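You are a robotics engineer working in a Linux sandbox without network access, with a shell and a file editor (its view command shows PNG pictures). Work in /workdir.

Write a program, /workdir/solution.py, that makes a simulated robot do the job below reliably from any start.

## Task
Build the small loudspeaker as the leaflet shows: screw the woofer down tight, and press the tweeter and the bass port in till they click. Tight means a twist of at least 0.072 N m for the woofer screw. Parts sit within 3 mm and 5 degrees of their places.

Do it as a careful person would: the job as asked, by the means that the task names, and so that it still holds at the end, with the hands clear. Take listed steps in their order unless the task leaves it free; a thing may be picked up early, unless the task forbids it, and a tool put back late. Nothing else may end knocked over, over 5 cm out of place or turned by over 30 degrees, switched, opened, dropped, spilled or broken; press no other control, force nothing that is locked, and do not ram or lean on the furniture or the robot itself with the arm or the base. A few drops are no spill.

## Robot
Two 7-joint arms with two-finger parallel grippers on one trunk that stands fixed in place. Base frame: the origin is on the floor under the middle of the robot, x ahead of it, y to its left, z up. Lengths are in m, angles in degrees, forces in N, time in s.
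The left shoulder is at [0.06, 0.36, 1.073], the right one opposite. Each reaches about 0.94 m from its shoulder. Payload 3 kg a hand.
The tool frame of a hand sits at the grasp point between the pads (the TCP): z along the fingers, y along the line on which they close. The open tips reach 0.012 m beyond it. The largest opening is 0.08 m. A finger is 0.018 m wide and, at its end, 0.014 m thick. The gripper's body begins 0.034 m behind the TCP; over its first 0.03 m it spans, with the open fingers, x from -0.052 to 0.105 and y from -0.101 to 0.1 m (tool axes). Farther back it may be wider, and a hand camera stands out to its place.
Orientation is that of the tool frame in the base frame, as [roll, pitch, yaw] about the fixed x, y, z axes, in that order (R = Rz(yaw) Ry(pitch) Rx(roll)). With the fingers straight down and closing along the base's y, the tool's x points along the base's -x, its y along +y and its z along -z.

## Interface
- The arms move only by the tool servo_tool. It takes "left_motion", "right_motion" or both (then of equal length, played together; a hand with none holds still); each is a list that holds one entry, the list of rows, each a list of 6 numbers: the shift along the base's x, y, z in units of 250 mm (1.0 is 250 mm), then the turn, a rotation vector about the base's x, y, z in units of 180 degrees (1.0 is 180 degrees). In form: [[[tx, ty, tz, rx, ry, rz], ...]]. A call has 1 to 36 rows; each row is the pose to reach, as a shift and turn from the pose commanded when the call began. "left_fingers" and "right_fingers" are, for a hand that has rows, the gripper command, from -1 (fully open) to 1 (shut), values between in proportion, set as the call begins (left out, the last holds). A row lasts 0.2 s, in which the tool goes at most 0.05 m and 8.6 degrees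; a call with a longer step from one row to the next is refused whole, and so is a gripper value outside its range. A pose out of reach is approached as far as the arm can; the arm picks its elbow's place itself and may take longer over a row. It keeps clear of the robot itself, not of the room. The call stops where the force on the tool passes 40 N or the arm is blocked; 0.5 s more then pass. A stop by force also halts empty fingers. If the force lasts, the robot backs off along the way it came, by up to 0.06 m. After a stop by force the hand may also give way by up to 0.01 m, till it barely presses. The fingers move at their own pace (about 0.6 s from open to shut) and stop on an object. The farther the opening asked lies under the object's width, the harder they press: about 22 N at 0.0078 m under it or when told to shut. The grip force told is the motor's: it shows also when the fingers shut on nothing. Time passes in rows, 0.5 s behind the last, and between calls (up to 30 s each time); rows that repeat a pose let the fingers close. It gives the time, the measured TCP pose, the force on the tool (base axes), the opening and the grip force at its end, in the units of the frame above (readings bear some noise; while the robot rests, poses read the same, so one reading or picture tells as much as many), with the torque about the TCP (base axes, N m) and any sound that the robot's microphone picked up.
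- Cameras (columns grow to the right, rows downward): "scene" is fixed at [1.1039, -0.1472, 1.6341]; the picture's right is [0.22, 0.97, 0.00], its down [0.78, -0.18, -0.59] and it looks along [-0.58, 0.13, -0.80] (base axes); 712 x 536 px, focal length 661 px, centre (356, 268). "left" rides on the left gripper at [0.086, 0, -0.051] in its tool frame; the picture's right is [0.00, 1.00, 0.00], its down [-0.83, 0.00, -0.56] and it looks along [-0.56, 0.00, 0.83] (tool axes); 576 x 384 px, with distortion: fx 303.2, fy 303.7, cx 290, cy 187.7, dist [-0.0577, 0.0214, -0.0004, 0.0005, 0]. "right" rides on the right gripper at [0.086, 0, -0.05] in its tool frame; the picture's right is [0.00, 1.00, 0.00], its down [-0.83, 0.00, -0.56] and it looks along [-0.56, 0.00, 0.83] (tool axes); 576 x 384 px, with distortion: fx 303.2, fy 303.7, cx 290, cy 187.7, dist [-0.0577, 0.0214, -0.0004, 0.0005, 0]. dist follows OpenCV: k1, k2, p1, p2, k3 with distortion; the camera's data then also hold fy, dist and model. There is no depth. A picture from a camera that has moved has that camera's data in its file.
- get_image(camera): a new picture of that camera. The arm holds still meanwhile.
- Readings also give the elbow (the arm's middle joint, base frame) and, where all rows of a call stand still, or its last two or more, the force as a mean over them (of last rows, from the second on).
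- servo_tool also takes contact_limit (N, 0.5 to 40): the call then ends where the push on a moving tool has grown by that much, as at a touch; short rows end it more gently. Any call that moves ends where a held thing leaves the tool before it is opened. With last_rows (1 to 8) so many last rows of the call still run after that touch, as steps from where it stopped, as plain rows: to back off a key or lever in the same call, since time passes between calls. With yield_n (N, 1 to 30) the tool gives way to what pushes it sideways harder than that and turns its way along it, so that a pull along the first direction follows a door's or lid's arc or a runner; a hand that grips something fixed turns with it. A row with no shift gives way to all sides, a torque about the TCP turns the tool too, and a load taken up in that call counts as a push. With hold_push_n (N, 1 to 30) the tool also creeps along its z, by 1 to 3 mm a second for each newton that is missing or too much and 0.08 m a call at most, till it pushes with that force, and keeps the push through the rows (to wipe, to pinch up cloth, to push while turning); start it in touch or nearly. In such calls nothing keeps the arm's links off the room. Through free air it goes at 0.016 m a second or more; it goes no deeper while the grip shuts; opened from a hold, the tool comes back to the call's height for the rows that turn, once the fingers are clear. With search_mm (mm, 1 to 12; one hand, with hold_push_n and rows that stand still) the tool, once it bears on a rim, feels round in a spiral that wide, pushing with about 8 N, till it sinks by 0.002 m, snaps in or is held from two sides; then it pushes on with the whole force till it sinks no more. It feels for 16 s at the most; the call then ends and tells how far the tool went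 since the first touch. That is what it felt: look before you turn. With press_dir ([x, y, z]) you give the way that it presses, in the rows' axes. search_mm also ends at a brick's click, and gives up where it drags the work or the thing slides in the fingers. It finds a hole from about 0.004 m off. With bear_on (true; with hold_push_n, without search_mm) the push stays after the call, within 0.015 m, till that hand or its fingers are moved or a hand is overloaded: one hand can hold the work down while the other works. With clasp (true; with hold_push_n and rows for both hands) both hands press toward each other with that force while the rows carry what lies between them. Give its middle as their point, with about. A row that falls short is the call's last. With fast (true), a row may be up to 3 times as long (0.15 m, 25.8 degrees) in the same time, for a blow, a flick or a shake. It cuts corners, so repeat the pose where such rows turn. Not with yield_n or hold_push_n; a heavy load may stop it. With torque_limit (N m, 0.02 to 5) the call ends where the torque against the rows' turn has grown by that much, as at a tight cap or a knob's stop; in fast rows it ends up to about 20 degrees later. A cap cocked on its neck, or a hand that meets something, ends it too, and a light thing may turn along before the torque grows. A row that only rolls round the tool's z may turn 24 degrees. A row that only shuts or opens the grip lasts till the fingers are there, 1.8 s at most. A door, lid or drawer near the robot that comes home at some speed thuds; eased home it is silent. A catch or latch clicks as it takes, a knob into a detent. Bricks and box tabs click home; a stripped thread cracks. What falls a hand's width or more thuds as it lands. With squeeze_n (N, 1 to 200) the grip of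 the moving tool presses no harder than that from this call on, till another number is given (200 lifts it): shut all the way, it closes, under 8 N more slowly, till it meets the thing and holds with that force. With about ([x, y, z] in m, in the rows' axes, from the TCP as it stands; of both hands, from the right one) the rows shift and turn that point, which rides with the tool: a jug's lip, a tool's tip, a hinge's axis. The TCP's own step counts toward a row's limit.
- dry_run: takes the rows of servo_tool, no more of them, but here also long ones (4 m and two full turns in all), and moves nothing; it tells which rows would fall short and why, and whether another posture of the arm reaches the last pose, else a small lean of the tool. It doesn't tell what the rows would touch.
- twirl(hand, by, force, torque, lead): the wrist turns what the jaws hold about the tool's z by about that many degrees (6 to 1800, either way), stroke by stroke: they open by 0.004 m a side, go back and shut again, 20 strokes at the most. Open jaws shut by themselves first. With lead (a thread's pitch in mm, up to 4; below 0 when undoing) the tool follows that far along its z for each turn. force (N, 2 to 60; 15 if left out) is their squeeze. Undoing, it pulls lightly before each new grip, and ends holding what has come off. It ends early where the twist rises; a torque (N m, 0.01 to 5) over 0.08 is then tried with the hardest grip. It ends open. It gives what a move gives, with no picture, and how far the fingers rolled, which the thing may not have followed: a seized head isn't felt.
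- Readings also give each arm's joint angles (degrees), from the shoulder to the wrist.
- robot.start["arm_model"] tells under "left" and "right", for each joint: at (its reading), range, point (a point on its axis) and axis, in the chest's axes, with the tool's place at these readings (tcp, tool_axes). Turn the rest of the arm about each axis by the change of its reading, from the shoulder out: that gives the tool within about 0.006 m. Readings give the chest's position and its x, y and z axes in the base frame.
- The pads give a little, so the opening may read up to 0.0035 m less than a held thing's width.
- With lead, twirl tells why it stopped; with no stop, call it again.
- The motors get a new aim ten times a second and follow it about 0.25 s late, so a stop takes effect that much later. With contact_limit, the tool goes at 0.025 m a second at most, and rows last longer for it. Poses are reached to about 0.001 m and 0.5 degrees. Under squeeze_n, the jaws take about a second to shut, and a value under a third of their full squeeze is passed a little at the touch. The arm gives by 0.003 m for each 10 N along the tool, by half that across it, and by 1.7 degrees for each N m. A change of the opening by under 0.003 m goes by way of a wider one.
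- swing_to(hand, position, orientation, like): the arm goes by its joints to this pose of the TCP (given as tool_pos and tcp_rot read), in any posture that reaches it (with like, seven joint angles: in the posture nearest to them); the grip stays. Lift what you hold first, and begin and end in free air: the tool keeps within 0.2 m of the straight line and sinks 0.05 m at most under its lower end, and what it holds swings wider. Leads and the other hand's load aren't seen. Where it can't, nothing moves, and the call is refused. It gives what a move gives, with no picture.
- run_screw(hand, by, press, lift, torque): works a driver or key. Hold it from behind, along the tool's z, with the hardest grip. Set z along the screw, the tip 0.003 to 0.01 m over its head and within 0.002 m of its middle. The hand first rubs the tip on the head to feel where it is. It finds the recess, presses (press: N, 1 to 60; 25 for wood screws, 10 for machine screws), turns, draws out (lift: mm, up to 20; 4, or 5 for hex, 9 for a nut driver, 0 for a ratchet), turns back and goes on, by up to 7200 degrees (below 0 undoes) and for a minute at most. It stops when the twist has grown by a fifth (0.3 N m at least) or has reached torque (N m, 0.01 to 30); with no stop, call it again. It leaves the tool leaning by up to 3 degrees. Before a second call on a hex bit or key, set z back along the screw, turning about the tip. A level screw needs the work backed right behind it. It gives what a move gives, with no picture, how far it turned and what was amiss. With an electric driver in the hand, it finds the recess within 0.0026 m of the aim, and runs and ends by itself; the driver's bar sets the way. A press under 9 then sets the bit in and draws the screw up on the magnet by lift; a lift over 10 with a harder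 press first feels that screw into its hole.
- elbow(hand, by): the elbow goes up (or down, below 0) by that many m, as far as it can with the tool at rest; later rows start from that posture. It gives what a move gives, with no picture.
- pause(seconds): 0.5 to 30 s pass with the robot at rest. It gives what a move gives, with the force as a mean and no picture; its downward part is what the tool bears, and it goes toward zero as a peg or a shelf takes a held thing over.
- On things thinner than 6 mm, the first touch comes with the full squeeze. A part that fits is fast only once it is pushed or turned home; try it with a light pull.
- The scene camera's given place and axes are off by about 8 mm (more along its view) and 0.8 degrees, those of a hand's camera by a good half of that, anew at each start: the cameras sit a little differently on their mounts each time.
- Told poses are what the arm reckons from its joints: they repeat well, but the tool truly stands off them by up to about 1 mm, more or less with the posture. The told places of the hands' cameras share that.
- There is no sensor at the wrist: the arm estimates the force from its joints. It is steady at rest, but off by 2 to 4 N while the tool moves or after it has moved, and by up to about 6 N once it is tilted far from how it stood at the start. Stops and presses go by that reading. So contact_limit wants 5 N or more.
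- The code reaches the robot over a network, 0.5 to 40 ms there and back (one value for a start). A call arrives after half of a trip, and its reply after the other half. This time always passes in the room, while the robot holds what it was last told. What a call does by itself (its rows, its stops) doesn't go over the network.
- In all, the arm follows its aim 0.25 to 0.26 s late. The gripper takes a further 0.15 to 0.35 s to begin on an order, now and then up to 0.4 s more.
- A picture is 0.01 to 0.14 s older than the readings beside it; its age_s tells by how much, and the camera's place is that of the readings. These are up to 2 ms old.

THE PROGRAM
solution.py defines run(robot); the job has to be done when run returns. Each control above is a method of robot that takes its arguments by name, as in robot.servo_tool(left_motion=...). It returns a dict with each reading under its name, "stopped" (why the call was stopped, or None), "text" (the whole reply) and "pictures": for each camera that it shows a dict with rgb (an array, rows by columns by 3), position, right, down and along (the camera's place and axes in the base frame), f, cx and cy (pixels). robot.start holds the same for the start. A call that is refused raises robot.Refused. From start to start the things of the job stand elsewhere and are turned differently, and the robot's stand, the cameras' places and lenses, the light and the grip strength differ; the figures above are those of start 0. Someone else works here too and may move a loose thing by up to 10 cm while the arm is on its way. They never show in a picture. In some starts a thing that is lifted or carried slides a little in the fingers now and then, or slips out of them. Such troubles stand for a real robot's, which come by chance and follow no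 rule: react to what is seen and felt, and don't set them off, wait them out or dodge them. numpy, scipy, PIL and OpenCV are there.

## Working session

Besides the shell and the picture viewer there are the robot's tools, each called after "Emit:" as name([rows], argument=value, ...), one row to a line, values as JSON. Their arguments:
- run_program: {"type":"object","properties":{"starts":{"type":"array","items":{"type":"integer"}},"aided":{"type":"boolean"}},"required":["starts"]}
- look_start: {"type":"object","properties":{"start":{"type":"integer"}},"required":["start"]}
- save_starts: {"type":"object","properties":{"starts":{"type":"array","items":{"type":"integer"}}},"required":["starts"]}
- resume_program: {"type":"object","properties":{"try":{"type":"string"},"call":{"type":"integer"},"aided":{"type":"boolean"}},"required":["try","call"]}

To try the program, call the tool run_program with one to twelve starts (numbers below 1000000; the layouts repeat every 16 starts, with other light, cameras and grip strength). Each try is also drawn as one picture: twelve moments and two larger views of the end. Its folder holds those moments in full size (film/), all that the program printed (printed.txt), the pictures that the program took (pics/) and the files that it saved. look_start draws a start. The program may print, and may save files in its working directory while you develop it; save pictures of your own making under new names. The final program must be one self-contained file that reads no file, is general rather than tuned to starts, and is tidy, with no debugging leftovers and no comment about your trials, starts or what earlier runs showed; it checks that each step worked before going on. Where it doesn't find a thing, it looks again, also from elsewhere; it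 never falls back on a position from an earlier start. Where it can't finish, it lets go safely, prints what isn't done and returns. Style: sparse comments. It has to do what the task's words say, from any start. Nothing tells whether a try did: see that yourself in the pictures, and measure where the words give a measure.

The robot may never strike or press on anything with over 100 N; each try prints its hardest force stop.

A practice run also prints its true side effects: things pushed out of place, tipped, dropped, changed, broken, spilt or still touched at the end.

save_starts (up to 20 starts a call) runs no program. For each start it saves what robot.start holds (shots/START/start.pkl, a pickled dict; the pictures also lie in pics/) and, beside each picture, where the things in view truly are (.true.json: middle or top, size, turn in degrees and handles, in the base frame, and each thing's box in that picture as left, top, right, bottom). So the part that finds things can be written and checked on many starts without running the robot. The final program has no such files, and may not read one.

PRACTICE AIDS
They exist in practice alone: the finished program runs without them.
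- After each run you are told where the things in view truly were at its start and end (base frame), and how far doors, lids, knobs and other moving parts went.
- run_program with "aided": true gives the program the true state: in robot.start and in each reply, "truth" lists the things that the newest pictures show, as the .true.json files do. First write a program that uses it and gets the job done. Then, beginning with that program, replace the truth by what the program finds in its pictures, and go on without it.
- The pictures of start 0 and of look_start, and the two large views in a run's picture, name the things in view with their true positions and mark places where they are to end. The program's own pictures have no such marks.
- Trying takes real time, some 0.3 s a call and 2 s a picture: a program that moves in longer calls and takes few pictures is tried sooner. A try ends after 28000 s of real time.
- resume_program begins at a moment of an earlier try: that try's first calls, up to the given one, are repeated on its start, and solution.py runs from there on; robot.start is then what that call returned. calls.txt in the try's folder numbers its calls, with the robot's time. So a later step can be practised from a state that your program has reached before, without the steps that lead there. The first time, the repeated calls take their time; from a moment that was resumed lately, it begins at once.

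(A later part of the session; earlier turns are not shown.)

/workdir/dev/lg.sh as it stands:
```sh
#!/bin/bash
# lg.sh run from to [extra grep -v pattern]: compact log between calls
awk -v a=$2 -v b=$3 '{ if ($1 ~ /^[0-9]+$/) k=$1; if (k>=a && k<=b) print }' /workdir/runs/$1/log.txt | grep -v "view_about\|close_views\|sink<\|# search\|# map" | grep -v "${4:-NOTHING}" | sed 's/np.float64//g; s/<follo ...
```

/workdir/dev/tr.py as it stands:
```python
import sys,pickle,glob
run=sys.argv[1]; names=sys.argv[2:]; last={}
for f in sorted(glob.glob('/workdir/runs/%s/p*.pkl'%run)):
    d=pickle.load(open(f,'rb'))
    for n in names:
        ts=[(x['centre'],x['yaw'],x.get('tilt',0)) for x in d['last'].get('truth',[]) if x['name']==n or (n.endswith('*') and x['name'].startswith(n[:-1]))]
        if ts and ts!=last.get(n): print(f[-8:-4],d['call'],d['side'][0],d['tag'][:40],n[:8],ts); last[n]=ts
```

```bash
cd /workdir; python dev/tr.py 074_start126 'yellow screwdriver block' | cut -c1-130; W=200 dev/lg.sh 075_start118 22 75 "rise\|feel<grasp" | head -60; grep "passed its limit" runs/075_start118/log.txt | cut -c1-200
```

```text
p006 15 l view_about<survey<look_round yellow s [([0.706, 0.185, 0.765], -38.0, 0)]
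p013 42 l drag<slide_home<put_back yellow s [([0.72, 0.117, 0.765], 2.0, 0)]
22 l move<park<aim [0.5321,0.2815,1.2566] [179.8,-5.5,156.0] w0.0099 q[6,-10,3,102,-1,94,-14] 
23 l move<park<aim [0.5001,0.311,1.2906] [179.7,0.1,-179.8] w0.0099 q[3,-19,3,107,1,92,6] 
24 r move<aim [0.5477,0.1344,0.9104] [-179.4,57.5,-40.0] w0.0406 q[38,49,-9,76,60,88,-130] 
25 r move<aim [0.5485,0.1358,0.8664] [-179.5,57.8,-40.0] w0.0406 q[38,54,-8,74,60,86,-132] 
26 pic 10 right aim
   # locate 0.39 cabinet err [ 1.  -0.3 -0. ] yaw 0.0 tilt 0.0/0
   # held 0.62 tweeter err [ 0.7 -1.   0.5] yaw 13.6 tilt 10.2/6
27 r move<aim [0.5479,0.1354,0.895] [-179.7,57.8,-40.2] w0.0406 q[39,51,-10,75,61,87,-131] 
28 r move<aim [0.5499,0.1349,0.8682] [-179.6,47.8,-39.4] w0.0406 q[42,50,-12,77,56,80,-131] 
29 pic 11 right aim
   # locate 0.40 cabinet err [ 0.7 -0.1 -0. ] yaw 0.0 tilt 0.0/0
   # held 0.20 tweeter err [0.3 0.1 0.2] yaw 14.1 tilt 2.5/4
30 r move<aim [0.5498,0.1353,0.8679] [179.9,49.8,-39.7] w0.0406 q[42,51,-11,76,56,81,-131] 
34 r feel [0.5492,0.1342,0.8518] [179.8,49.8,-39.8] w0.0406 q[41,53,-10,76,56,80,-132] ['touch']
35 r feel [0.5492,0.1344,0.8498] [179.8,49.8,-39.8] w0.0406 q[41,53,-10,76,56,80,-132] 
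36 r fingers<release<fit [0.5492,0.1344,0.8498] [179.8,49.8,-39.8] w0.0516 q[41,53,-10,76,56,80,-132] 
38 pic 12 right fit
   # locate raised Trouble('the cabinet is not where it was seen') last share 0.26
   # SETBACK Trouble('the cabinet is not where it was seen') 
   # in_seat 0.63 tweeter err [0.5 0.  0.7] yaw 57.5 tilt 0.4/0 off [-0.3  0.6  0.2] -0.0
64 l move<reach<approach<press_home [0.5459,0.1371,0.8854] [-180.0,0.0,94.5] w0.022 q[6,15,18,130,-8,36,-55] 
65 pic 24 left press_home
   # locate 0.73 cabinet err [ 0.2  0.1 -0. ] yaw -0.1 tilt 0.0/0
66 l feel<press_home [0.5453,0.1377,0.858] [-179.9,0.0,94.6] w0.022 q[7,18,17,131,-10,32,-54] 
67 l press_home [0.5454,0.1382,0.8557] [-179.9,0.0,94.6] w0.022 q[7,19,17,131,-10,32,-54] 
68 l press_home [0.5453,0.1382,0.8547] [-179.9,0.0,94.6] w0.022 q[7,19,17,131,-10,32,-54] 
69 l press_home [0.5453,0.1384,0.8525] [-179.9,0.0,94.6] w0.022 q[7,19,16,130,-10,32,-54] 
70 l press_home [0.5454,0.1383,0.8522] [-179.9,0.0,94.6] w0.022 q[7,19,16,130,-10,31,-54] 
71 l press_home [0.5451,0.1382,0.851] [-179.9,0.0,94.6] w0.022 q[7,19,16,131,-10,31,-54] ['heard: snap']
73 l move<park [0.4999,0.3102,1.2904] [-179.8,0.0,-179.9] w0.022 q[-7,-20,10,107,4,92,3] 
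74 l swing_home<park [0.5,0.3097,1.2905] [-179.9,0.0,179.9] w0.022 q[3,-19,3,107,1,92,6] 
```

```bash
cd /workdir; for r in runs/068_* runs/071_*; do echo -n "$(basename $r) "; awk '/# place/{if(n)printf "%d ",n; n=0} /pic .* aim<insert<fit/{n++} END{print n}' $r/log.txt; done; W=180 dev/lg.sh 071_start121 195 250 "rise" | head -70
```

```text
068_start104 1 1 1 1 1 1 1
068_start111 1 1 1 1 1 1 1
068_start112 1 1 1 6 3 1 1
068_start113 1 1 1 1 1 1 1
068_start114 1 4 1 1 1 1 1
068_start115 1 1 5 4 1 1 1
068_start116 1 1 4 1 1 1 1
068_start117 1 1 1 1 1 1
068_start119 1 1 12 2 4 1 1
071_start118 1 1 1 1 1 5
071_start120 1 1 4 1 1 1 14
071_start121 1 2 1 3 14 1 1 1
071_start122 1 2 1 1 1 1 1
071_start123 1 1 1 1 1 1 1
071_start124 1 1 4 1 1 1 13
071_start125 1 1 1 1 1 1 4
071_start126 1 1 1 1 1 1 1
071_start127 1 1 1 1 1 1 1
071_start133 1 1 1 1 1 1 1
196 pic 45 left drag<make_room
   # locate 0.70 stand err [-1.2  1.1 -0. ] yaw 0.0 tilt 0.0/0
197 l move<reach<approach<grasp<take [0.692,0.1814,0.9934] [179.9,-0.2,-167.0] w0.053 q[8,23,9,99,-4,59,31] 
198 l move<reach<approach<grasp<take [0.835,0.0262,0.7829] [-179.9,25.4,-179.8] w0.019 q[23,70,1,56,-21,32,40] 
199 pic 46 left grasp<take
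   # locate 0.58 screw err [-2.7  1.3  0. ] yaw -37.0 tilt 0.0/0
200 l feel<grasp<take [0.8338,0.0267,0.7584] [-179.9,25.3,-179.8] w0.019 q[24,74,1,53,-21,31,40] 
201 l feel<grasp<take [0.8341,0.0262,0.7529] [-179.9,25.3,-179.8] w0.019 q[24,75,1,52,-21,31,40] 
202 l fingers<grasp<take [0.8342,0.0261,0.7533] [-179.9,25.4,-179.8] w0.0081 q[24,75,1,52,-21,31,40] 
203 l fingers<grasp<take [0.8342,0.0261,0.7533] [-179.9,25.4,-179.8] w0.0081 q[24,75,1,52,-21,31,40] 
   # place (0,(24.000000000000004),(0.003))
204 l move<aim<gauge_beside<fit [0.8341,0.0263,0.873] [-179.9,25.3,-179.8] w0.0081 q[23,59,2,63,-20,36,38] 
205 l move<aim<gauge_beside<fit [0.5263,0.0318,0.8678] [-179.7,25.1,-152.0] w0.0081 q[53,21,-16,128,-40,28,102] 
206 pic 47 left aim<gauge_beside<fit
   # locate 0.68 cabinet err [-0.7 -0.1  0. ] yaw -0.2 tilt 0.0/0
   # held 0.48 screw err [-3.5 -0.7  1.1] yaw -36.3 tilt 0.6/4
207 l move<aim<gauge_beside<fit [0.5259,0.0308,0.8666] [179.9,25.9,-152.2] w0.0081 q[54,21,-16,127,-41,28,103] 
209 l feel<gauge<gauge<gauge_beside<fit [0.5264,0.0308,0.8531] [179.9,25.9,-152.2] w0.0081 q[54,23,-17,127,-42,27,104] ['touch']
210 l feel<gauge<gauge<gauge_beside<fit [0.5261,0.0309,0.853] [179.5,25.7,-152.3] w0.0081 q[54,23,-16,127,-41,27,103] ['touch']
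   # gauge 1.1 True
212 l move<aim [0.5117,0.0296,0.8698] [-179.8,25.4,-152.0] w0.0081 q[55,19,-16,129,-41,28,104] 
213 pic 48 left aim
   # locate 0.73 cabinet err [0.1 0.3 0. ] yaw -0.2 tilt 0.0/0
   # held 0.54 screw err [-3.3 -0.2  0.5] yaw -36.3 tilt 6.1/0
214 l move<aim [0.5128,0.0288,0.8689] [180.0,31.6,-152.0] w0.0081 q[59,20,-20,129,-50,30,114] 
215 pic 49 left aim
   # locate 0.76 cabinet err [-0.4 -0.5  0. ] yaw -0.1 tilt 0.0/0
   # held 0.53 screw err [-3.1 -0.3  0.8] yaw -36.2 tilt 0.3/7
216 l move<aim [0.5128,0.0289,0.8689] [180.0,31.6,-152.0] w0.0081 q[59,20,-20,129,-50,30,113] 
220 l feel [0.5119,0.0282,0.8554] [180.0,31.6,-152.0] w0.0081 q[59,22,-20,128,-51,29,115] ['touch']
221 l feel [0.5119,0.028,0.8553] [180.0,31.6,-152.0] w0.0081 q[59,22,-20,128,-51,29,115] ['touch']
223 l move<aim [0.512,0.0282,0.8699] [-179.5,31.8,-151.7] w0.0081 q[60,20,-20,129,-51,30,114] 
224 pic 50 left aim
   # locate 0.68 cabinet err [0.4 0.3 0. ] yaw -0.2 tilt 0.0/0
   # held 0.50 screw err [-2.9  0.2  0.9] yaw -36.2 tilt 0.2/7
225 l move<aim [0.5133,0.03,0.8689] [-179.2,31.3,-151.6] w0.0081 q[59,20,-20,129,-51,29,114] 
229 l feel [0.5122,0.0307,0.8555] [-179.2,31.3,-151.6] w0.0081 q[59,22,-20,129,-52,28,116] ['touch']
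230 l feel [0.5122,0.0308,0.8555] [-179.2,31.3,-151.6] w0.0081 q[59,22,-20,129,-52,28,116] ['touch']
232 l move<aim [0.513,0.029,0.8702] [-179.5,31.8,-151.7] w0.0081 q[59,20,-20,129,-51,30,114] 
233 pic 51 left aim
   # locate 0.76 cabinet err [0. 0. 0.] yaw -0.0 tilt 0.0/0
   # held 0.50 screw err [-2.9 -0.1  0.5] yaw -36.2 tilt 0.1/7
234 l move<aim [0.5135,0.0295,0.8683] [-179.8,31.6,-151.5] w0.0081 q[59,20,-20,129,-50,30,114] 
238 l feel [0.5136,0.0276,0.8554] [-179.8,31.6,-151.5] w0.0081 q[59,22,-20,128,-51,29,115] ['touch']
239 l feel [0.5135,0.0274,0.8554] [-179.8,31.6,-151.5] w0.0081 q[59,22,-20,128,-51,29,115] ['touch']
241 l move<aim [0.5128,0.029,0.8684] [-179.8,31.6,-151.5] w0.0081 q[59,20,-19,129,-51,30,114] 
242 pic 52 left aim
   # locate 0.77 cabinet err [-0.3  0.   0. ] yaw 0.0 tilt 0.0/0
   # held 0.40 screw err [-3.3  0.3  0.4] yaw -36.8 tilt 0.1/7
243 l move<aim [0.513,0.0292,0.8693] [-179.3,31.9,-151.8] w0.0081 q[59,20,-20,129,-52,30,114] 
247 l feel [0.5136,0.0291,0.8554] [-179.3,31.9,-151.7] w0.0081 q[59,22,-20,128,-53,28,116] ['touch']
248 l feel [0.5136,0.0289,0.8554] [-179.3,31.9,-151.7] w0.0081 q[59,22,-20,128,-52,28,116] ['touch']
250 l move<aim [0.5127,0.0288,0.8696] [-179.8,31.6,-151.5] w0.0081 q[59,20,-19,129,-50,30,114] 
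```

```bash
cd /workdir && ls && wc -l src/*.py && cat mk.sh && ls dev && ls -d runs/* 2>/dev/null | tail -5
```

```text
__pycache__
dev
mk.sh
pics
runs
shots
solution.py
src
src_old_aided
start0
tab.py
   244 src/a_geometry.py
   174 src/b_planning.py
   122 src/d1_looks.py
   251 src/d2_fitting.py
   193 src/d3_search.py
   196 src/d4_bench.py
   201 src/e_arm.py
   790 src/f_job.py
  2171 total
#!/bin/bash
cd /workdir
case $1 in
 dev) cat src/*.py dev/harness.py $2 > solution.py;;
 final) cat src/*.py > solution.py;;
esac
python -m py_compile solution.py && wc -l solution.py
aided_eyes.py
base.py
c1.py
c2.py
cal.pkl
cal.py
cam.py
cling.py
cv.py
dbg.py
dims.py
e1.py
e10.py
e11.py
e2.py
e3.py
e4.py
e4b.py
e4c.py
e4d.py
e4e.py
e4f.py
e4g.py
e5.py
e6.py
e7.py
e8.py
e9.py
e_tmp.py
ed.py
el.py
f5.py
f5b.py
fake.py
feas.py
feas2.py
fumble.py
fumble1.py
g1.py
h1.py
h2.py
h3.py
harness.py
ins.py
is1.py
iv.py
l1.py
l2.py
lg.sh
loc1.py
m1.py
m2.py
m3.py
m4.py
m5.py
m6.py
mc.py
mcs.sh
mv.py
ortho.py
ov.py
pv.py
pv2.py
r1.py
rect.py
res.py
s1.py
s2.py
s3.py
s4.py
s5.py
s6.py
sd.py
se.py
se2.py
se3.py
se4.py
se5.py
show.py
sm.py
sp.py
sv.py
t1.py
tr.py
tw.py
view.py
vis.py
x1.py
runs/071_start133
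runs/072_start126
runs/073_start126
runs/074_start126
runs/075_start118
```

```bash
cd /workdir && cat src/f_job.py
```

```text
# ---------------------------------------------------------------- moving and looking round

# Where a camera stands beside the cabinet, and the hand's yaw and pitch there.
LOOKOUTS = ((-0.14, 0.11, 15, 15), (0.02, 0.17, 90, 20), (0.14, 0.13, 150, 35), (0.20, 0.02, 180, 42))


class Looker:
    def __init__(self, robot):
        self.robot = robot
        self.readings = dict(robot.start)
        self.arms = [Arm(robot, side, self.readings) for side in ('right', 'left')]
        self.bench = Bench()
        self.calibrated = False
        self.tried = set()
        self.failures = 0

    def held(self):
        return [arm.held.kind for arm in self.arms if arm.held]

    def travel(self, arm, goal, opening=None):
        for other in self.arms:
            if other is not arm:
                self.park(other)
        self.go(arm, goal, opening)

    def reach(self, arm, goal, opening=None):
        """Travels to a pose if there is a way; tells whether there was."""
        with suppress(NoWay):
            self.travel(arm, goal, opening)
            return True
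        return False

    def go(self, arm, goal, opening=None):
        try:
            self.follow_route(arm, goal, opening)
        except NoWay:
            arm.retreat(self.bench.all('wall'))
            self.follow_route(arm, goal, opening)

    def follow_route(self, arm, goal, opening):
        balls = arm.balls() if opening is None else np.vstack([arm.balls(), hand_balls(opening)])
        corners = route(arm, arm.unwound(goal), balls, self.bench.obstacles() + [self.bench.table])
        if corners[0][2] > arm.pose[2] + MM:
            arm.move(corners[0], step=0.02)
        arm.move(*corners[1:], step=0.025 if arm.held else 0.04, opening=opening)

    def park(self, arm):
        if length(arm.pose[:3] - arm.home[:3]) > 0.02:
            self.go(arm, arm.home)
            if abs(arm.joints[2]) > np.radians(10):
                arm.swing_home()

    def view_among(self, arms, poses, costs, watch=None):
        """A view from the best of the poses that can be got to; none if there is no such pose."""
        balls = np.vstack([arm.balls() for arm in arms]) + [0, 0, 0, 0.01]
        for arm, pose in choose(arms, poses, costs, balls, self.bench.obstacles(), [self.bench.table], watch, 0 * UP, 3):
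            if self.reach(arm, pose):
                return [arm.view(masked=True)]
        return []

    def view_about(self, arm, target, distance, yaw, pitch):
        changes = grid(range(-30, 31, 10), range(-10, 11, 5), (0, 0.04, 0.08))
        poses = shifted(viewing(target, distance, yaw + changes[:, 0], pitch + changes[:, 1]), UP * changes[:, 2:])
        return self.view_among([arm], poses, length(changes / [15, 10, 0.03]))

    def close_views(self, point, pitch=5):
        """Two views of a point on top of something, from close by and from different sides."""
        arms, views = [arm for arm in self.arms if not arm.held], []
        distances, yaws, pitches = grid((0.125, 0.15, 0.18, 0.22, 0.27), range(0, 360, 20), range(-25, 36, 10)).T
        poses = viewing(point, distances, yaws, pitches)
        costs = (distances - 0.125) / 0.02 + ((pitches - pitch) / 20) ** 2
        for _ in range(2):
            views += self.view_among(arms, poses, costs, point + UP * 6 * MM)
            if views:
                arms = [arm for arm in arms if arm.mount is views[0].mount]
                costs = costs + 8 * np.maximum(0, np.cos(np.radians(yaws - arms[0].pose[3])) + 0.5)
        if views:
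            self.bench.align(views)
        return views

    def survey(self):
        """Views of the whole table; after each failure they are taken from other places."""
        wider, aside = ((1, 0), (1.3, 0.04), (0.75, -0.05))[self.failures % 3]
        views = self.view_about(self.arms[0], [0.46, aside - 0.02, 1.22], 0, 0, 20)
        if not views:
            raise NoWay('no way to look at the table')
        if not self.bench.things:
            self.bench.things.append(self.bench.find_cabinet(views))
        middle = self.bench.one('cabinet').p * [1, 1, 0]
        for arm in self.arms:
            for x, y, yaw, pitch in LOOKOUTS:
                eye = middle + [x * min(wider, 1.1), y * arm.sign * wider, 1.14]
                views += self.view_about(arm, eye, 0, -arm.sign * yaw, pitch)
        return views

    def calibrate(self, views):
        """Finds how each camera sits on its hand; adds the views taken for that."""
        own = {arm: [view for view in views if view.mount is arm.mount] for arm in self.arms}
        for arm in self.arms:
            fit_mount(arm.mount, self.bench.one('cabinet'), own[arm], [], 12)
        self.bench.map_large(views, self.held())
        cabinet = self.bench.one('cabinet')
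        for arm in self.arms[::-1]:
            for yaw, pitch in ((170, 25), (90, -5), (0, 25), (-40, 0)):
                own[arm] += self.view_about(arm, cabinet.world([0, 0, 0.1]), 0.17, -arm.sign * yaw, pitch)
            for reach in (6, 2):
                fit_mount(arm.mount, cabinet, own[arm], self.bench.others(cabinet), reach)
        self.calibrated = True
        return sum(own.values(), [])

    def look_round(self):
        bench, views = self.bench, self.survey()
        if not self.calibrated:
            views = self.calibrate(views)
        before = bench.things
        bench.map_large(views, self.held())
        bench.map_parts(views, before, self.held(), SURE + 0.15 * max(0, self.failures - 1))
        self.clear_doubts()

    def clear_doubts(self):
        """Looks closely at seats that may be filled and at what may be a part; weak fits count for want of better."""
        bench, fits = self.bench, []

        def adopt(least, least_for_screws):
            for share, thing in ranked(fits):
                if share > (least_for_screws if thing.kind == 'screw' else least) \
                        and bench.lacking(thing.kind, self.held()) and thing not in bench.things:
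                    bench.things.append(thing)

        for seat in SEATS:
            if seat in self.tried - bench.filled and bench.lacking(seat.kind, self.held()):
                views = self.close_views(bench.one('cabinet').world(seat.at(seat.mouth - seat.foot[2])))
                bench.check_seat(seat, views)
                if views and seat not in bench.filled:
                    fits += bench.search_near(bench.rider(seat), views)
        while bench.doubts:
            adopt(FAIR, FAIR)
            share, doubt = bench.doubts[0]
            if bench.lacking(doubt.kind, self.held()):
                views = self.close_views(np.r_[centre(doubt)[:2], doubt.bounds()[1][2]])
                fits += bench.search_near(doubt, views) if views else []
                if stands(doubt) and (not views or doubt.kind != 'screw'):
                    fits.append((min(share - 0.05, FAIR), doubt))
            bench.doubts.pop(0)
        adopt(LIKELY, FAINT)


# ---------------------------------------------------------------- handling

def yaw_to(thing, goal):
    return (goal.yaw - thing.yaw + 90) % 180 - 90


def displacement(thing, home):
    """How far a thing is out of place, as a share of what is allowed."""
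    return max(length(thing.p - home.p) / 0.05, abs(yaw_to(thing, home)) / 30)


def partway(base, goal, share):
    return Thing(base.kind, base.p + (goal.p - base.p) * share, turn(yaw_to(base, goal) * share) @ base.R)


def sweep(base, goal):
    return np.vstack([partway(base, goal, share).outline() for share in np.linspace(0.2, 1, 6)])


def tipped(pose, pivot, toward, angle):
    Q = Rotation.from_rotvec(np.cross(UP, toward) / max(length(toward), MM) * np.radians(angle)).as_matrix()
    angles = Rotation.from_matrix(Q @ axes(pose) @ DOWN).as_euler('ZYX', degrees=True)
    return np.r_[pivot + Q @ (pose[:3] - pivot), pose[3], angles[1:]]


def towing(stand, goal, start, end):
    """Poses of a hand on the driver that take its stand to a goal.

    The stand turns freely on the shaft: rocking it between two corners turns it, and a leading tip keeps it straight."""
    angle, poses = yaw_to(stand, goal), []
    for done in np.arange(5, abs(angle), 10) * np.sign(angle):
        corner = turn(done) @ stand.R @ SOLIDS['stand'][0].half * [1, 1, 0]
        stride = np.cross(corner, UP) * np.radians(3) * np.sign(angle)
        poses += [tipped(shifted(start, stride * way), stand.p + corner * side, corner * side, 4)
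                  for side, way in ((1, -1), (1, 1), (-1, 1), (-1, -1))]
    poses += [tipped(pose, pose[:3] - UP * 0.16, start[:3] - end[:3], 1.2) for pose in (start, end)]
    return poses + [end]


class Handler(Looker):
    def __init__(self, robot):
        super().__init__(robot)
        self.homes = {}

    def ways_to_take(self, thing, things=None, count=1, grip=None):
        grip = grip or grip_for(thing)
        things = self.bench.obstacles(thing) if things is None else [other for other in things if other is not thing]
        poses, costs = grasps(thing, grip)
        costs = costs + min(self.failures, 2) * (1 + np.cos(np.radians(poses[:, 3] + 137 * self.failures)))
        grounds = [other for other in things if other.kind in ('cabinet', 'woofer') and thing.p[2] > TABLE + 0.08]
        return choose(self.arms, poses, costs, hand_balls(grip.opening * MM), [t for t in things if t not in grounds],
                      grounds + [self.bench.table], thing.world(np.array(grip.point) * MM) + UP * 0.01 * (not thing.upright),
                      count=count)

    def ways_to_drag(self, base, goal):
        train, ways = self.bench.train(base), []
        handle, goal, things = train[-1], self.bench.slid(base, goal)[-1], self.bench.obstacles(*train)
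        hand = hand_balls(grip_for(handle).opening * MM)
        for arm, pose in self.ways_to_take(handle, count=20):
            end = arm.unwound(placings(handle.within(pose[:3], axes(pose)), pose, goal.p, [goal.yaw])[0])
            way = between(pose, end)
            if abs(end[3] - pose[3]) < 90 and np.isfinite(arm.strain(way, things)).all() \
                    and clearance(posed(hand, way), things).min() > 2 * SAFE:
                ways.append((arm, pose))
                if len(ways) > 2:
                    break
        return ways

    def approach(self, kind, ways, opening):
        for arm, pose in ways:
            if self.reach(arm, shifted(pose, HOVER), opening):
                return arm, pose
        raise NoWay('no way to get at the %s' % kind)

    def grasp(self, thing, grip, find_ways):
        point = np.array(grip.point) * MM
        lying_screw = thing.kind == 'screw' and 15 < thing.tilt < 130
        for _ in range(3):
            arm, pose = self.approach(thing.kind, find_ways(), grip.opening * MM)
            before = thing.world(point)
            if not lying_screw:
                self.bench.locate([arm.view()], thing)
            shift = thing.world(point) - before
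            if length(shift) < 3.5 * MM:
                break
        else:
            raise Trouble('the %s does not keep still' % thing.kind)
        goal = pose[:3] + shift
        if arm.feel(goal + UP * 6 * MM - arm.pose[:3], 4 * MM, 9):
            arm.feel(goal - arm.pose[:3], 4 * MM, 9)
        if arm.pose[2] - goal[2] > 1.8 * MM:
            raise Trouble('something is in the way at the %s' % thing.kind)
        if lying_screw:
            arm.feel(-UP * 5 * MM, limit=5)
        arm.fingers(0)
        if not max(grip.width - 4.5, 1) < arm.opening / MM < (grip.width or grip.opening) + 2:
            self.bench.misses.append(centre(thing))
            arm.rise(MM)
            arm.fingers(grip.opening * MM)
            raise Trouble('the fingers missed the %s' % thing.kind)
        arm.held = thing.within(*arm.frame)
        arm.held.p[1] -= arm.held.world(point)[1]
        arm.pinch = arm.held.world(point)
        return arm

    def take(self, thing, grip=None):
        grip = grip or grip_for(thing)
        arm = self.grasp(thing, grip, lambda: self.ways_to_take(thing, count=6, grip=grip))
        self.bench.things.remove(thing)
        if thing.kind != 'screw' and grip.width:
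            arm.see_gripped(arm.view(), self.bench.others())
        return arm

    def release(self, arm):
        thing, width, clings = arm.load, arm.opening, arm.clings
        arm.held, arm.clings = None, False
        if clings:
            # With the fingers ajar, a push down strips a screw's head off the pad.
            arm.fingers(width + 4 * MM)
            arm.feel(-UP * 6 * MM, limit=20)
        arm.fingers(min(0.08, width + 0.011))
        arm.rise(0.03, 0.01)
        return thing

    def choose_release(self, arm, poses, costs):
        """The best of some poses in which the fingers have room to open, if any."""
        balls = hand_balls(min(0.08, arm.opening + 0.011)) - [0, 0, 0, 2.5 * MM]
        table = replace(self.bench.table, p=self.bench.table.p - UP * 2.5 * MM)
        return [pose for _, pose in choose([arm], poses, costs, balls, self.bench.obstacles(), [table])]

    def way_to_place(self, arm, base, spots, yaws, lifts=(0,)):
        """Which spot of a base suits the held thing, at which of the yaws, and how far above it the hand must let go."""
        for lift, (number, spot) in itertools.product(lifts, enumerate(spots)):
            poses = placings(arm.held, arm.pose, base.world(spot) + UP * lift, np.add(yaws, base.yaw))
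            # A screw shows best with the dark woofer behind it.
            inward = -axes(poses)[:, :, 0] @ base.R[:, :2] @ spot[:2] / 0.03 * (arm.held.kind == 'screw')
            for pose in self.choose_release(arm, poses, 1.5 + inward):
                return number, arm.held.carried(pose[:3], axes(pose)).yaw - base.yaw, lift
        raise NoWay('no way to place the %s' % arm.held.kind)

    def aim(self, arm, base, spot, yaw):
        """Holds a thing upright over a spot of a base, looking at both from close by."""
        for looks in range(4):
            pose = arm.unwound(placings(arm.held, arm.pose, base.world(spot) + UP * 0.014, [base.yaw + yaw])[0])
            off = max(length(pose[:3] - arm.pose[:3]) / (4 * MM), length(turn_between(arm.frame[1], axes(pose))) / 4)
            if looks and off < 1 + looks // 3:
                return arm.move(pose)
            if looks < 3:
                self.travel(arm, pose)
                view = arm.view()
                self.bench.locate([view], base, arm.load)
                arm.see_held(view, self.bench.others())
        raise Trouble('could not line up the %s' % arm.held.kind)

    def still_upright(self, arm):
        """A screw that catches on its hole may tip in the fingers instead of stopping the hand."""
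        if arm.held.kind == 'screw':
            arm.see_held(arm.view(), self.bench.others())
        return arm.load.upright

    def insert(self, arm, base, mouth, yaw, depth):
        """Lowers the foot of the held thing that deep into a hole of a base."""
        cross = np.array([(0, 1), (0, -1), (1, 0), (-1, 0)])
< truncated lines 313-482 >
...                  self.homes.setdefault(base.kind, replace(base))
                        self.drag(base, place)
                    return True
        return False


# ---------------------------------------------------------------- the job

class Job(Handler):
    def __init__(self, robot):
        super().__init__(robot)
        self.mapped = self.checked = False
        self.checks = 0
        self.notes = []

    def fetch(self, kind):
        """The arm that holds a thing of a kind, which it takes if need be."""
        for arm in self.arms:
            if arm.held and arm.held.kind == kind:
                return arm
        self.empty_hands()
        for _ in range(4):
            things = self.bench.all(kind) or [self.bench.one(kind)]
            efforts = [effort(ways[0][1][None])[0] if ways else np.inf for ways in map(self.ways_to_take, things)]
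            if min(efforts) < np.inf:
                thing = things[np.argmin(efforts)]
                if kind == 'driver' and thing.upright:
                    self.homes[kind] = replace(thing)
                return self.take(thing)
            aims = [(thing, grip_for(thing)) for thing in things] + [
                (thing, LOOSE_GRIPS[kind]) for thing in things if kind in LOOSE_GRIPS and not thing.upright]
            if not any(map(self.lay_out, things)) and not any(itertools.starmap(self.make_room, aims)):
                break
        for thing in things:
            if kind == 'screw' and thing.upright and self.ways_to_take(thing, grip=SKEW_GRIP):
                return self.take(thing, SKEW_GRIP)
        raise NoWay('no room to take the %s' % kind)

    def spots_for(self, arm):
        things = self.bench.obstacles()
        spots = self.roomy_spots(Thing(arm.held.kind, np.r_[arm.load.p[:2], TABLE]), things)
        return [spot for spot in spots if self.ways_to_take(spot, things)]

    def empty_hands(self):
        for arm in self.arms:
            if arm.held and arm.held.kind == 'driver':
                self.stow_driver()
            elif arm.held:
                self.set_down(arm, self.spots_for(arm))

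    def comb(self, arm):
        """Turns a screw that lies across the fingers along them, by drawing its shaft over the cabinet's edge."""
        cabinet, way = self.bench.one('cabinet'), np.sign(arm.lean)
        side, along, slant, height = grid((0, 180), (-85, -48, 0, 48, 85), (20, 28, 36), range(8, 14)).T
        pitch = arm.lean - way * slant
        poses = np.c_[np.zeros((len(side), 3)), cabinet.yaw + side + 90 * (1 + way), pitch, 0 * side]
        outward = np.outer(np.cos(np.radians(side)), cabinet.R[:, 0])
        beyond = height * np.tan(np.radians(np.minimum(way * pitch, 30))) - 2
        poses[:, :3] = cabinet.world(np.c_[0 * side, along, 100 + height] * MM) + outward * (55 - beyond[:, None]) * MM
        poses[:, :3] -= axes(poses) @ arm.pinch
        things = [thing for thing in self.bench.obstacles() if thing is not cabinet]
        costs = slant / 20 + height / 2 + np.abs(along) / 60
        for _, end in choose([arm], poses, costs, hand_balls(arm.opening), things, [cabinet], count=4):
            start = shifted(end, turn(end[3])[:, 0] * way * -0.026)
            if self.reach(arm, start):
                before = cabinet.p
                with suppress(Trouble):
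                    self.bench.locate([arm.view()], cabinet, arm.load)
                arm.servo([start] * 4, squeeze_n=4)
                arm.servo(between(start, shifted(end, cabinet.p - before), 1.2 * MM), contact_limit=20)
                arm.fingers(0)
                arm.rise(0.02)
                arm.held = pitched(arm.held, arm.lean - end[4] + np.clip(end[4], -30, 30), (arm.pinch, np.eye(3)))
                return arm.see_held(arm.view(), self.bench.others())

    def gauge_beside(self, arm, seat, yaw):
        cabinet = self.bench.one('cabinet')
        for outward in ((1.42, 1, 0), (1, 1.42, 0)):
            spot = seat.at() * outward + UP * 0.1
            if self.choose_release(arm, placings(arm.held, arm.pose, cabinet.world(spot), [cabinet.yaw + yaw]), np.zeros(1)):
                self.aim(arm, cabinet, spot, yaw)
                if arm.gauge(cabinet.world(spot)):
                    return
                self.empty_hands()
                raise Trouble('the screw sat askew in the fingers')

    def fit(self, seats):
        """Sets a part into one of the seats."""
        bench, kind = self.bench, seats[0].kind
        arm, cabinet = self.fetch(kind), bench.one('cabinet')
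        if kind == 'screw' and 46 < abs(arm.lean) < 100:
            self.comb(arm)
        elif kind != 'screw' and abs(arm.lean) > 36 and self.failures < 5:
            # Stood upright on the table, it can be taken properly.
            with suppress(NoWay):
                return self.set_down(arm, self.spots_for(arm), (12,))
        seats = sorted(seats, key=lambda seat: length(cabinet.world(seat.at()) - arm.pose[:3]))
        yaws = range(0, 360, {'woofer': 90, 'screw': 8}.get(kind, 15))
        lifts = np.arange(2, 8.5) if kind == 'screw' else np.arange(0, 20, 2)
        try:
            number, yaw, lift = self.way_to_place(arm, cabinet, [seat.at(seat.proud) for seat in seats], yaws, lifts * MM)
        except NoWay:
            self.empty_hands()
            raise
        seat = seats[number]
        if kind == 'screw':
            self.gauge_beside(arm, seat, yaw)
        self.tried.add(seat)
        clicks = arm.clicks
        self.insert(arm, cabinet, seat.at(seat.mouth - seat.foot[2]), yaw, seat.depth - (lift or -MM))
        held, width = arm.held, arm.opening
        self.release(arm)
        view = arm.view()
        bench.locate([view], cabinet, bench.rider(seat))
        bench.check_seat(seat, [view])
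        if seat not in bench.filled:
            arm.take_back(held, width)
            raise Trouble('the %s is not in its place' % kind)
        if seat in (TWEETER, PORT) and arm.clicks > clicks:
            bench.fast.add(seat)

    def press_home(self, seat):
        cabinet = self.bench.one('cabinet')
        self.empty_hands()
        top = seat.at(SOLIDS[seat.kind][-1].surface()[:, 2].max() / MM)
        before = cabinet.world(top)
        poses = np.r_[before, cabinet.yaw, 0, 0] + grid((0,), (0,), (0,), range(0, 360, 15), span(20, 10), (0,))
        tips = np.c_[-7 * np.sign(poses[:, 4]), np.full((len(poses), 2), (0, 12))] * MM
        poses = shifted(poses, UP * 3 * MM - np.einsum('nij,nj->ni', axes(poses), tips))
        costs = np.abs(poses[:, 4]) / 3 + np.abs(np.cos(np.radians(poses[:, 3] - cabinet.yaw))) * 2
        arms = sorted(self.arms, key=lambda arm: length(arm.pose[:3] - before))
        ways = [way for arm in arms for way in choose([arm], poses, costs, hand_balls(0.022),
                                                      self.bench.obstacles(seat), [self.bench.table], count=3)]
        arm, pose = self.approach(seat.kind, ways, 0.022)
        self.bench.locate([arm.view()], cabinet)
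        clicks = arm.clicks
        arm.feel(pose[:3] + cabinet.world(top) - before + UP * 2 * MM - arm.pose[:3], 3 * MM)
        for _ in range(12):
            if arm.clicks > clicks or arm.read('wrist_force')[2] > 28 \
                    or arm.servo(np.linspace(arm.pose, shifted(arm.pose, -UP * 1.5 * MM), 4)[1:]):
                break
        arm.rise(0.03)
        if arm.clicks == clicks:
            self.bench.filled.discard(seat)
            raise Trouble('the %s did not click' % seat.kind)
        self.bench.fast.add(seat)

    def run_down(self, arm, head):
        """Leans the driver on a screw, which starts it, and follows till it stalls; tells whether it did."""
        arm.sink(head + UP * 2 * MM)
        arm.feel(-UP * 10 * MM, limit=6)
        top, stops, loaded = arm.pose[2], [], False
        for _ in range(12):
            feed = np.outer(np.arange(1, 31), -UP) * (0.09 if loaded else 0.11) * MM
            loaded = not arm.servo([shifted(arm.pose, by) for by in feed], contact_limit=10 if loaded else 16)
            sunk = head[2] - arm.load.p[2]
            if sunk > 0.013:
                break
            if not loaded:
                deep = top - arm.pose[2] > 3.2 * MM or sunk > 5.7 * MM
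                stops.append((sunk, deep))
                if deep and len(stops) > 1 and stops[-2][1] and sunk - stops[-2][0] < 0.7 * MM:
                    return True
                if len(stops) > 3 and sunk - stops[-4][0] < 0.7 * MM:
                    break
        return False

    def drive(self, seat):
        arm = self.fetch('driver')
        if arm.held.R[2, 2] > -0.96:
            return self.stow_driver()
        cabinet, head = self.bench.one('cabinet'), seat.at(seat.proud + 20)
        yaw = self.way_to_place(arm, cabinet, [head], range(0, 360, 15))[1]
        for _ in range(2):
            self.aim(arm, cabinet, head, yaw)
            stalled = self.run_down(arm, cabinet.world(head))
            arm.rise(0.028)
            if stalled:
                self.bench.fast.add(seat)
                self.checked = False
                return
        self.bench.filled.discard(seat)
        raise Trouble('the driver did not take the screw')

    def stow_driver(self):
        arm, stand = self.fetch('driver'), self.bench.one('stand')
        home = self.homes.get('driver', stand).yaw - stand.yaw
        for turns in ((0,), (-20, -10, 10, 20), range(0, 360, 15)):
            with suppress(NoWay):
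                yaw = self.way_to_place(arm, stand, [HOLSTER], np.add(turns, home))[1]
                break
        else:
            raise NoWay('no way to put the driver back')
        self.insert(arm, stand, UP * 0.07, yaw, 0.07 - HOLSTER[2])
        driver = Thing('driver', stand.world(HOLSTER), turn(self.release(arm).yaw))
        self.bench.things.append(driver)
        self.bench.locate([arm.view()], driver)

    def check_screws(self):
        """Looks at the heads from the side; one that stands proud is to be driven again."""
        bench = self.bench
        views = self.close_views(bench.one('cabinet').world([0, 0, 0.112]), pitch=-15)
        proud = set()
        for seat in SCREWS:
            share, screw = bench.in_seat(seat, views)
            if share > LIKELY and screw.p[2] - bench.rider(seat).p[2] > 1.2 * MM:
                proud.add(seat)
        self.checks += 1
        if self.checks < 3:
            bench.fast -= proud
        elif proud:
            self.notes.append('a screw still looks proud of the woofer')
        self.checked = True

    def astray(self, kind):
        return any(displacement(thing, self.homes.get(kind, thing)) > 0.6 for thing in self.bench.all(kind))

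    def slide_home(self, base):
        """Drags a heavy thing back as far as its way is free; tells what is in the way if that is too little."""
        home, things = self.homes[base.kind], self.bench.obstacles(*self.bench.train(base))
        gaps = [min(2 * MM, clearance(base.outline(), [thing]) - MM) for thing in things]
        in_way = []
        for goal in (partway(base, home, share) for share in (1, 0.85, 0.7, 0.55)):
            if displacement(goal, home) < 0.55:
                swept = sweep(base, goal)
                in_way = [thing for thing, gap in zip(things, gaps) if clearance(swept, [thing]) < gap]
                if not in_way:
                    self.drag(base, goal)
                    break
        return in_way

    def put_back(self, kind):
        base, home = self.bench.one(kind), self.homes[kind]
        if self.failures > 2:
            if displacement(base, self.homes.pop(kind)) > 0.9:
                self.notes.append('the %s is not back in its place' % kind)
            return
        self.empty_hands()
        for thing in self.slide_home(base)[:1]:
            if thing.kind in ('port', 'tweeter'):
                spot = self.handy_spot(thing, self.bench.obstacles(thing), sweep(base, home))
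                if spot:
                    return self.set_down(self.take(thing), [spot])
            elif thing.kind in HEAVY and displacement(thing, self.homes.get(thing.kind, thing)) > 0.1:
                if not self.slide_home(thing):
                    return
            raise NoWay('no way to put the %s back' % kind)

    def steps(self):
        """What is left to do, in order: (words, action) pairs."""
        filled, fast = self.bench.filled, self.bench.fast
        empty = [seat for seat in SCREWS if seat not in filled]
        loose = [seat for seat in SCREWS if seat not in fast]
        stowed = any(driver.upright for driver in self.bench.all('driver'))
        steps = [
            (WOOFER not in filled, 'set the woofer in', lambda: self.fit([WOOFER])),
            (empty, 'put the screws in', lambda: self.fit(empty)),
            (not fast and self.astray('cabinet'), 'put the cabinet back', lambda: self.put_back('cabinet')),
            (not fast and self.astray('stand'), 'put the stand back', lambda: self.put_back('stand')),
            (loose, 'drive the screws', lambda: self.drive(loose[0])),
            (not stowed, 'put the driver back', self.stow_driver),
            (not self.checked, 'check the screws', self.check_screws),
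            (TWEETER not in filled, 'set the tweeter in', lambda: self.fit([TWEETER])),
            (TWEETER not in fast, 'press the tweeter home', lambda: self.press_home(TWEETER)),
            (PORT not in filled, 'set the bass port in', lambda: self.fit([PORT])),
            (PORT not in fast, 'press the bass port home', lambda: self.press_home(PORT)),
            (fast and self.astray('stand'), 'put the stand back', lambda: self.put_back('stand')),
        ]
        return [(words, action) for due, words, action in steps if due]

    def attempt(self, action, *arguments):
        try:
            action(*arguments)
            return True
        except Exception as trouble:
            print('Setback: %s.' % trouble)
            return False

    def advance(self):
        if not self.mapped:
            self.look_round()
            self.mapped = True
        if self.failures > 2:
            self.empty_hands()
        for _, action in self.steps()[:1]:
            action()

    def let_go(self, arm):
        if arm.held:
            arm.feel(UP * (TABLE - arm.load.bounds()[0][2]), 0.01)
            self.release(arm)

    def build(self):
        for _ in range(60):
            if not self.steps() or self.failures > 8:
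                break
            self.mapped = self.attempt(self.advance)
            self.failures = 0 if self.mapped else self.failures + 1
        self.attempt(self.empty_hands)
        for arm in self.arms:
            self.attempt(self.let_go, arm)
        for arm in sorted(self.arms, key=lambda arm: arm.pose[2]):
            self.attempt(self.park, arm)
        undone = [words for words, _ in self.steps()] + self.notes
        print('Not done: %s.' % '; '.join(undone) if undone else 'The loudspeaker is built.')


def run(robot):
    Job(robot).build()
```

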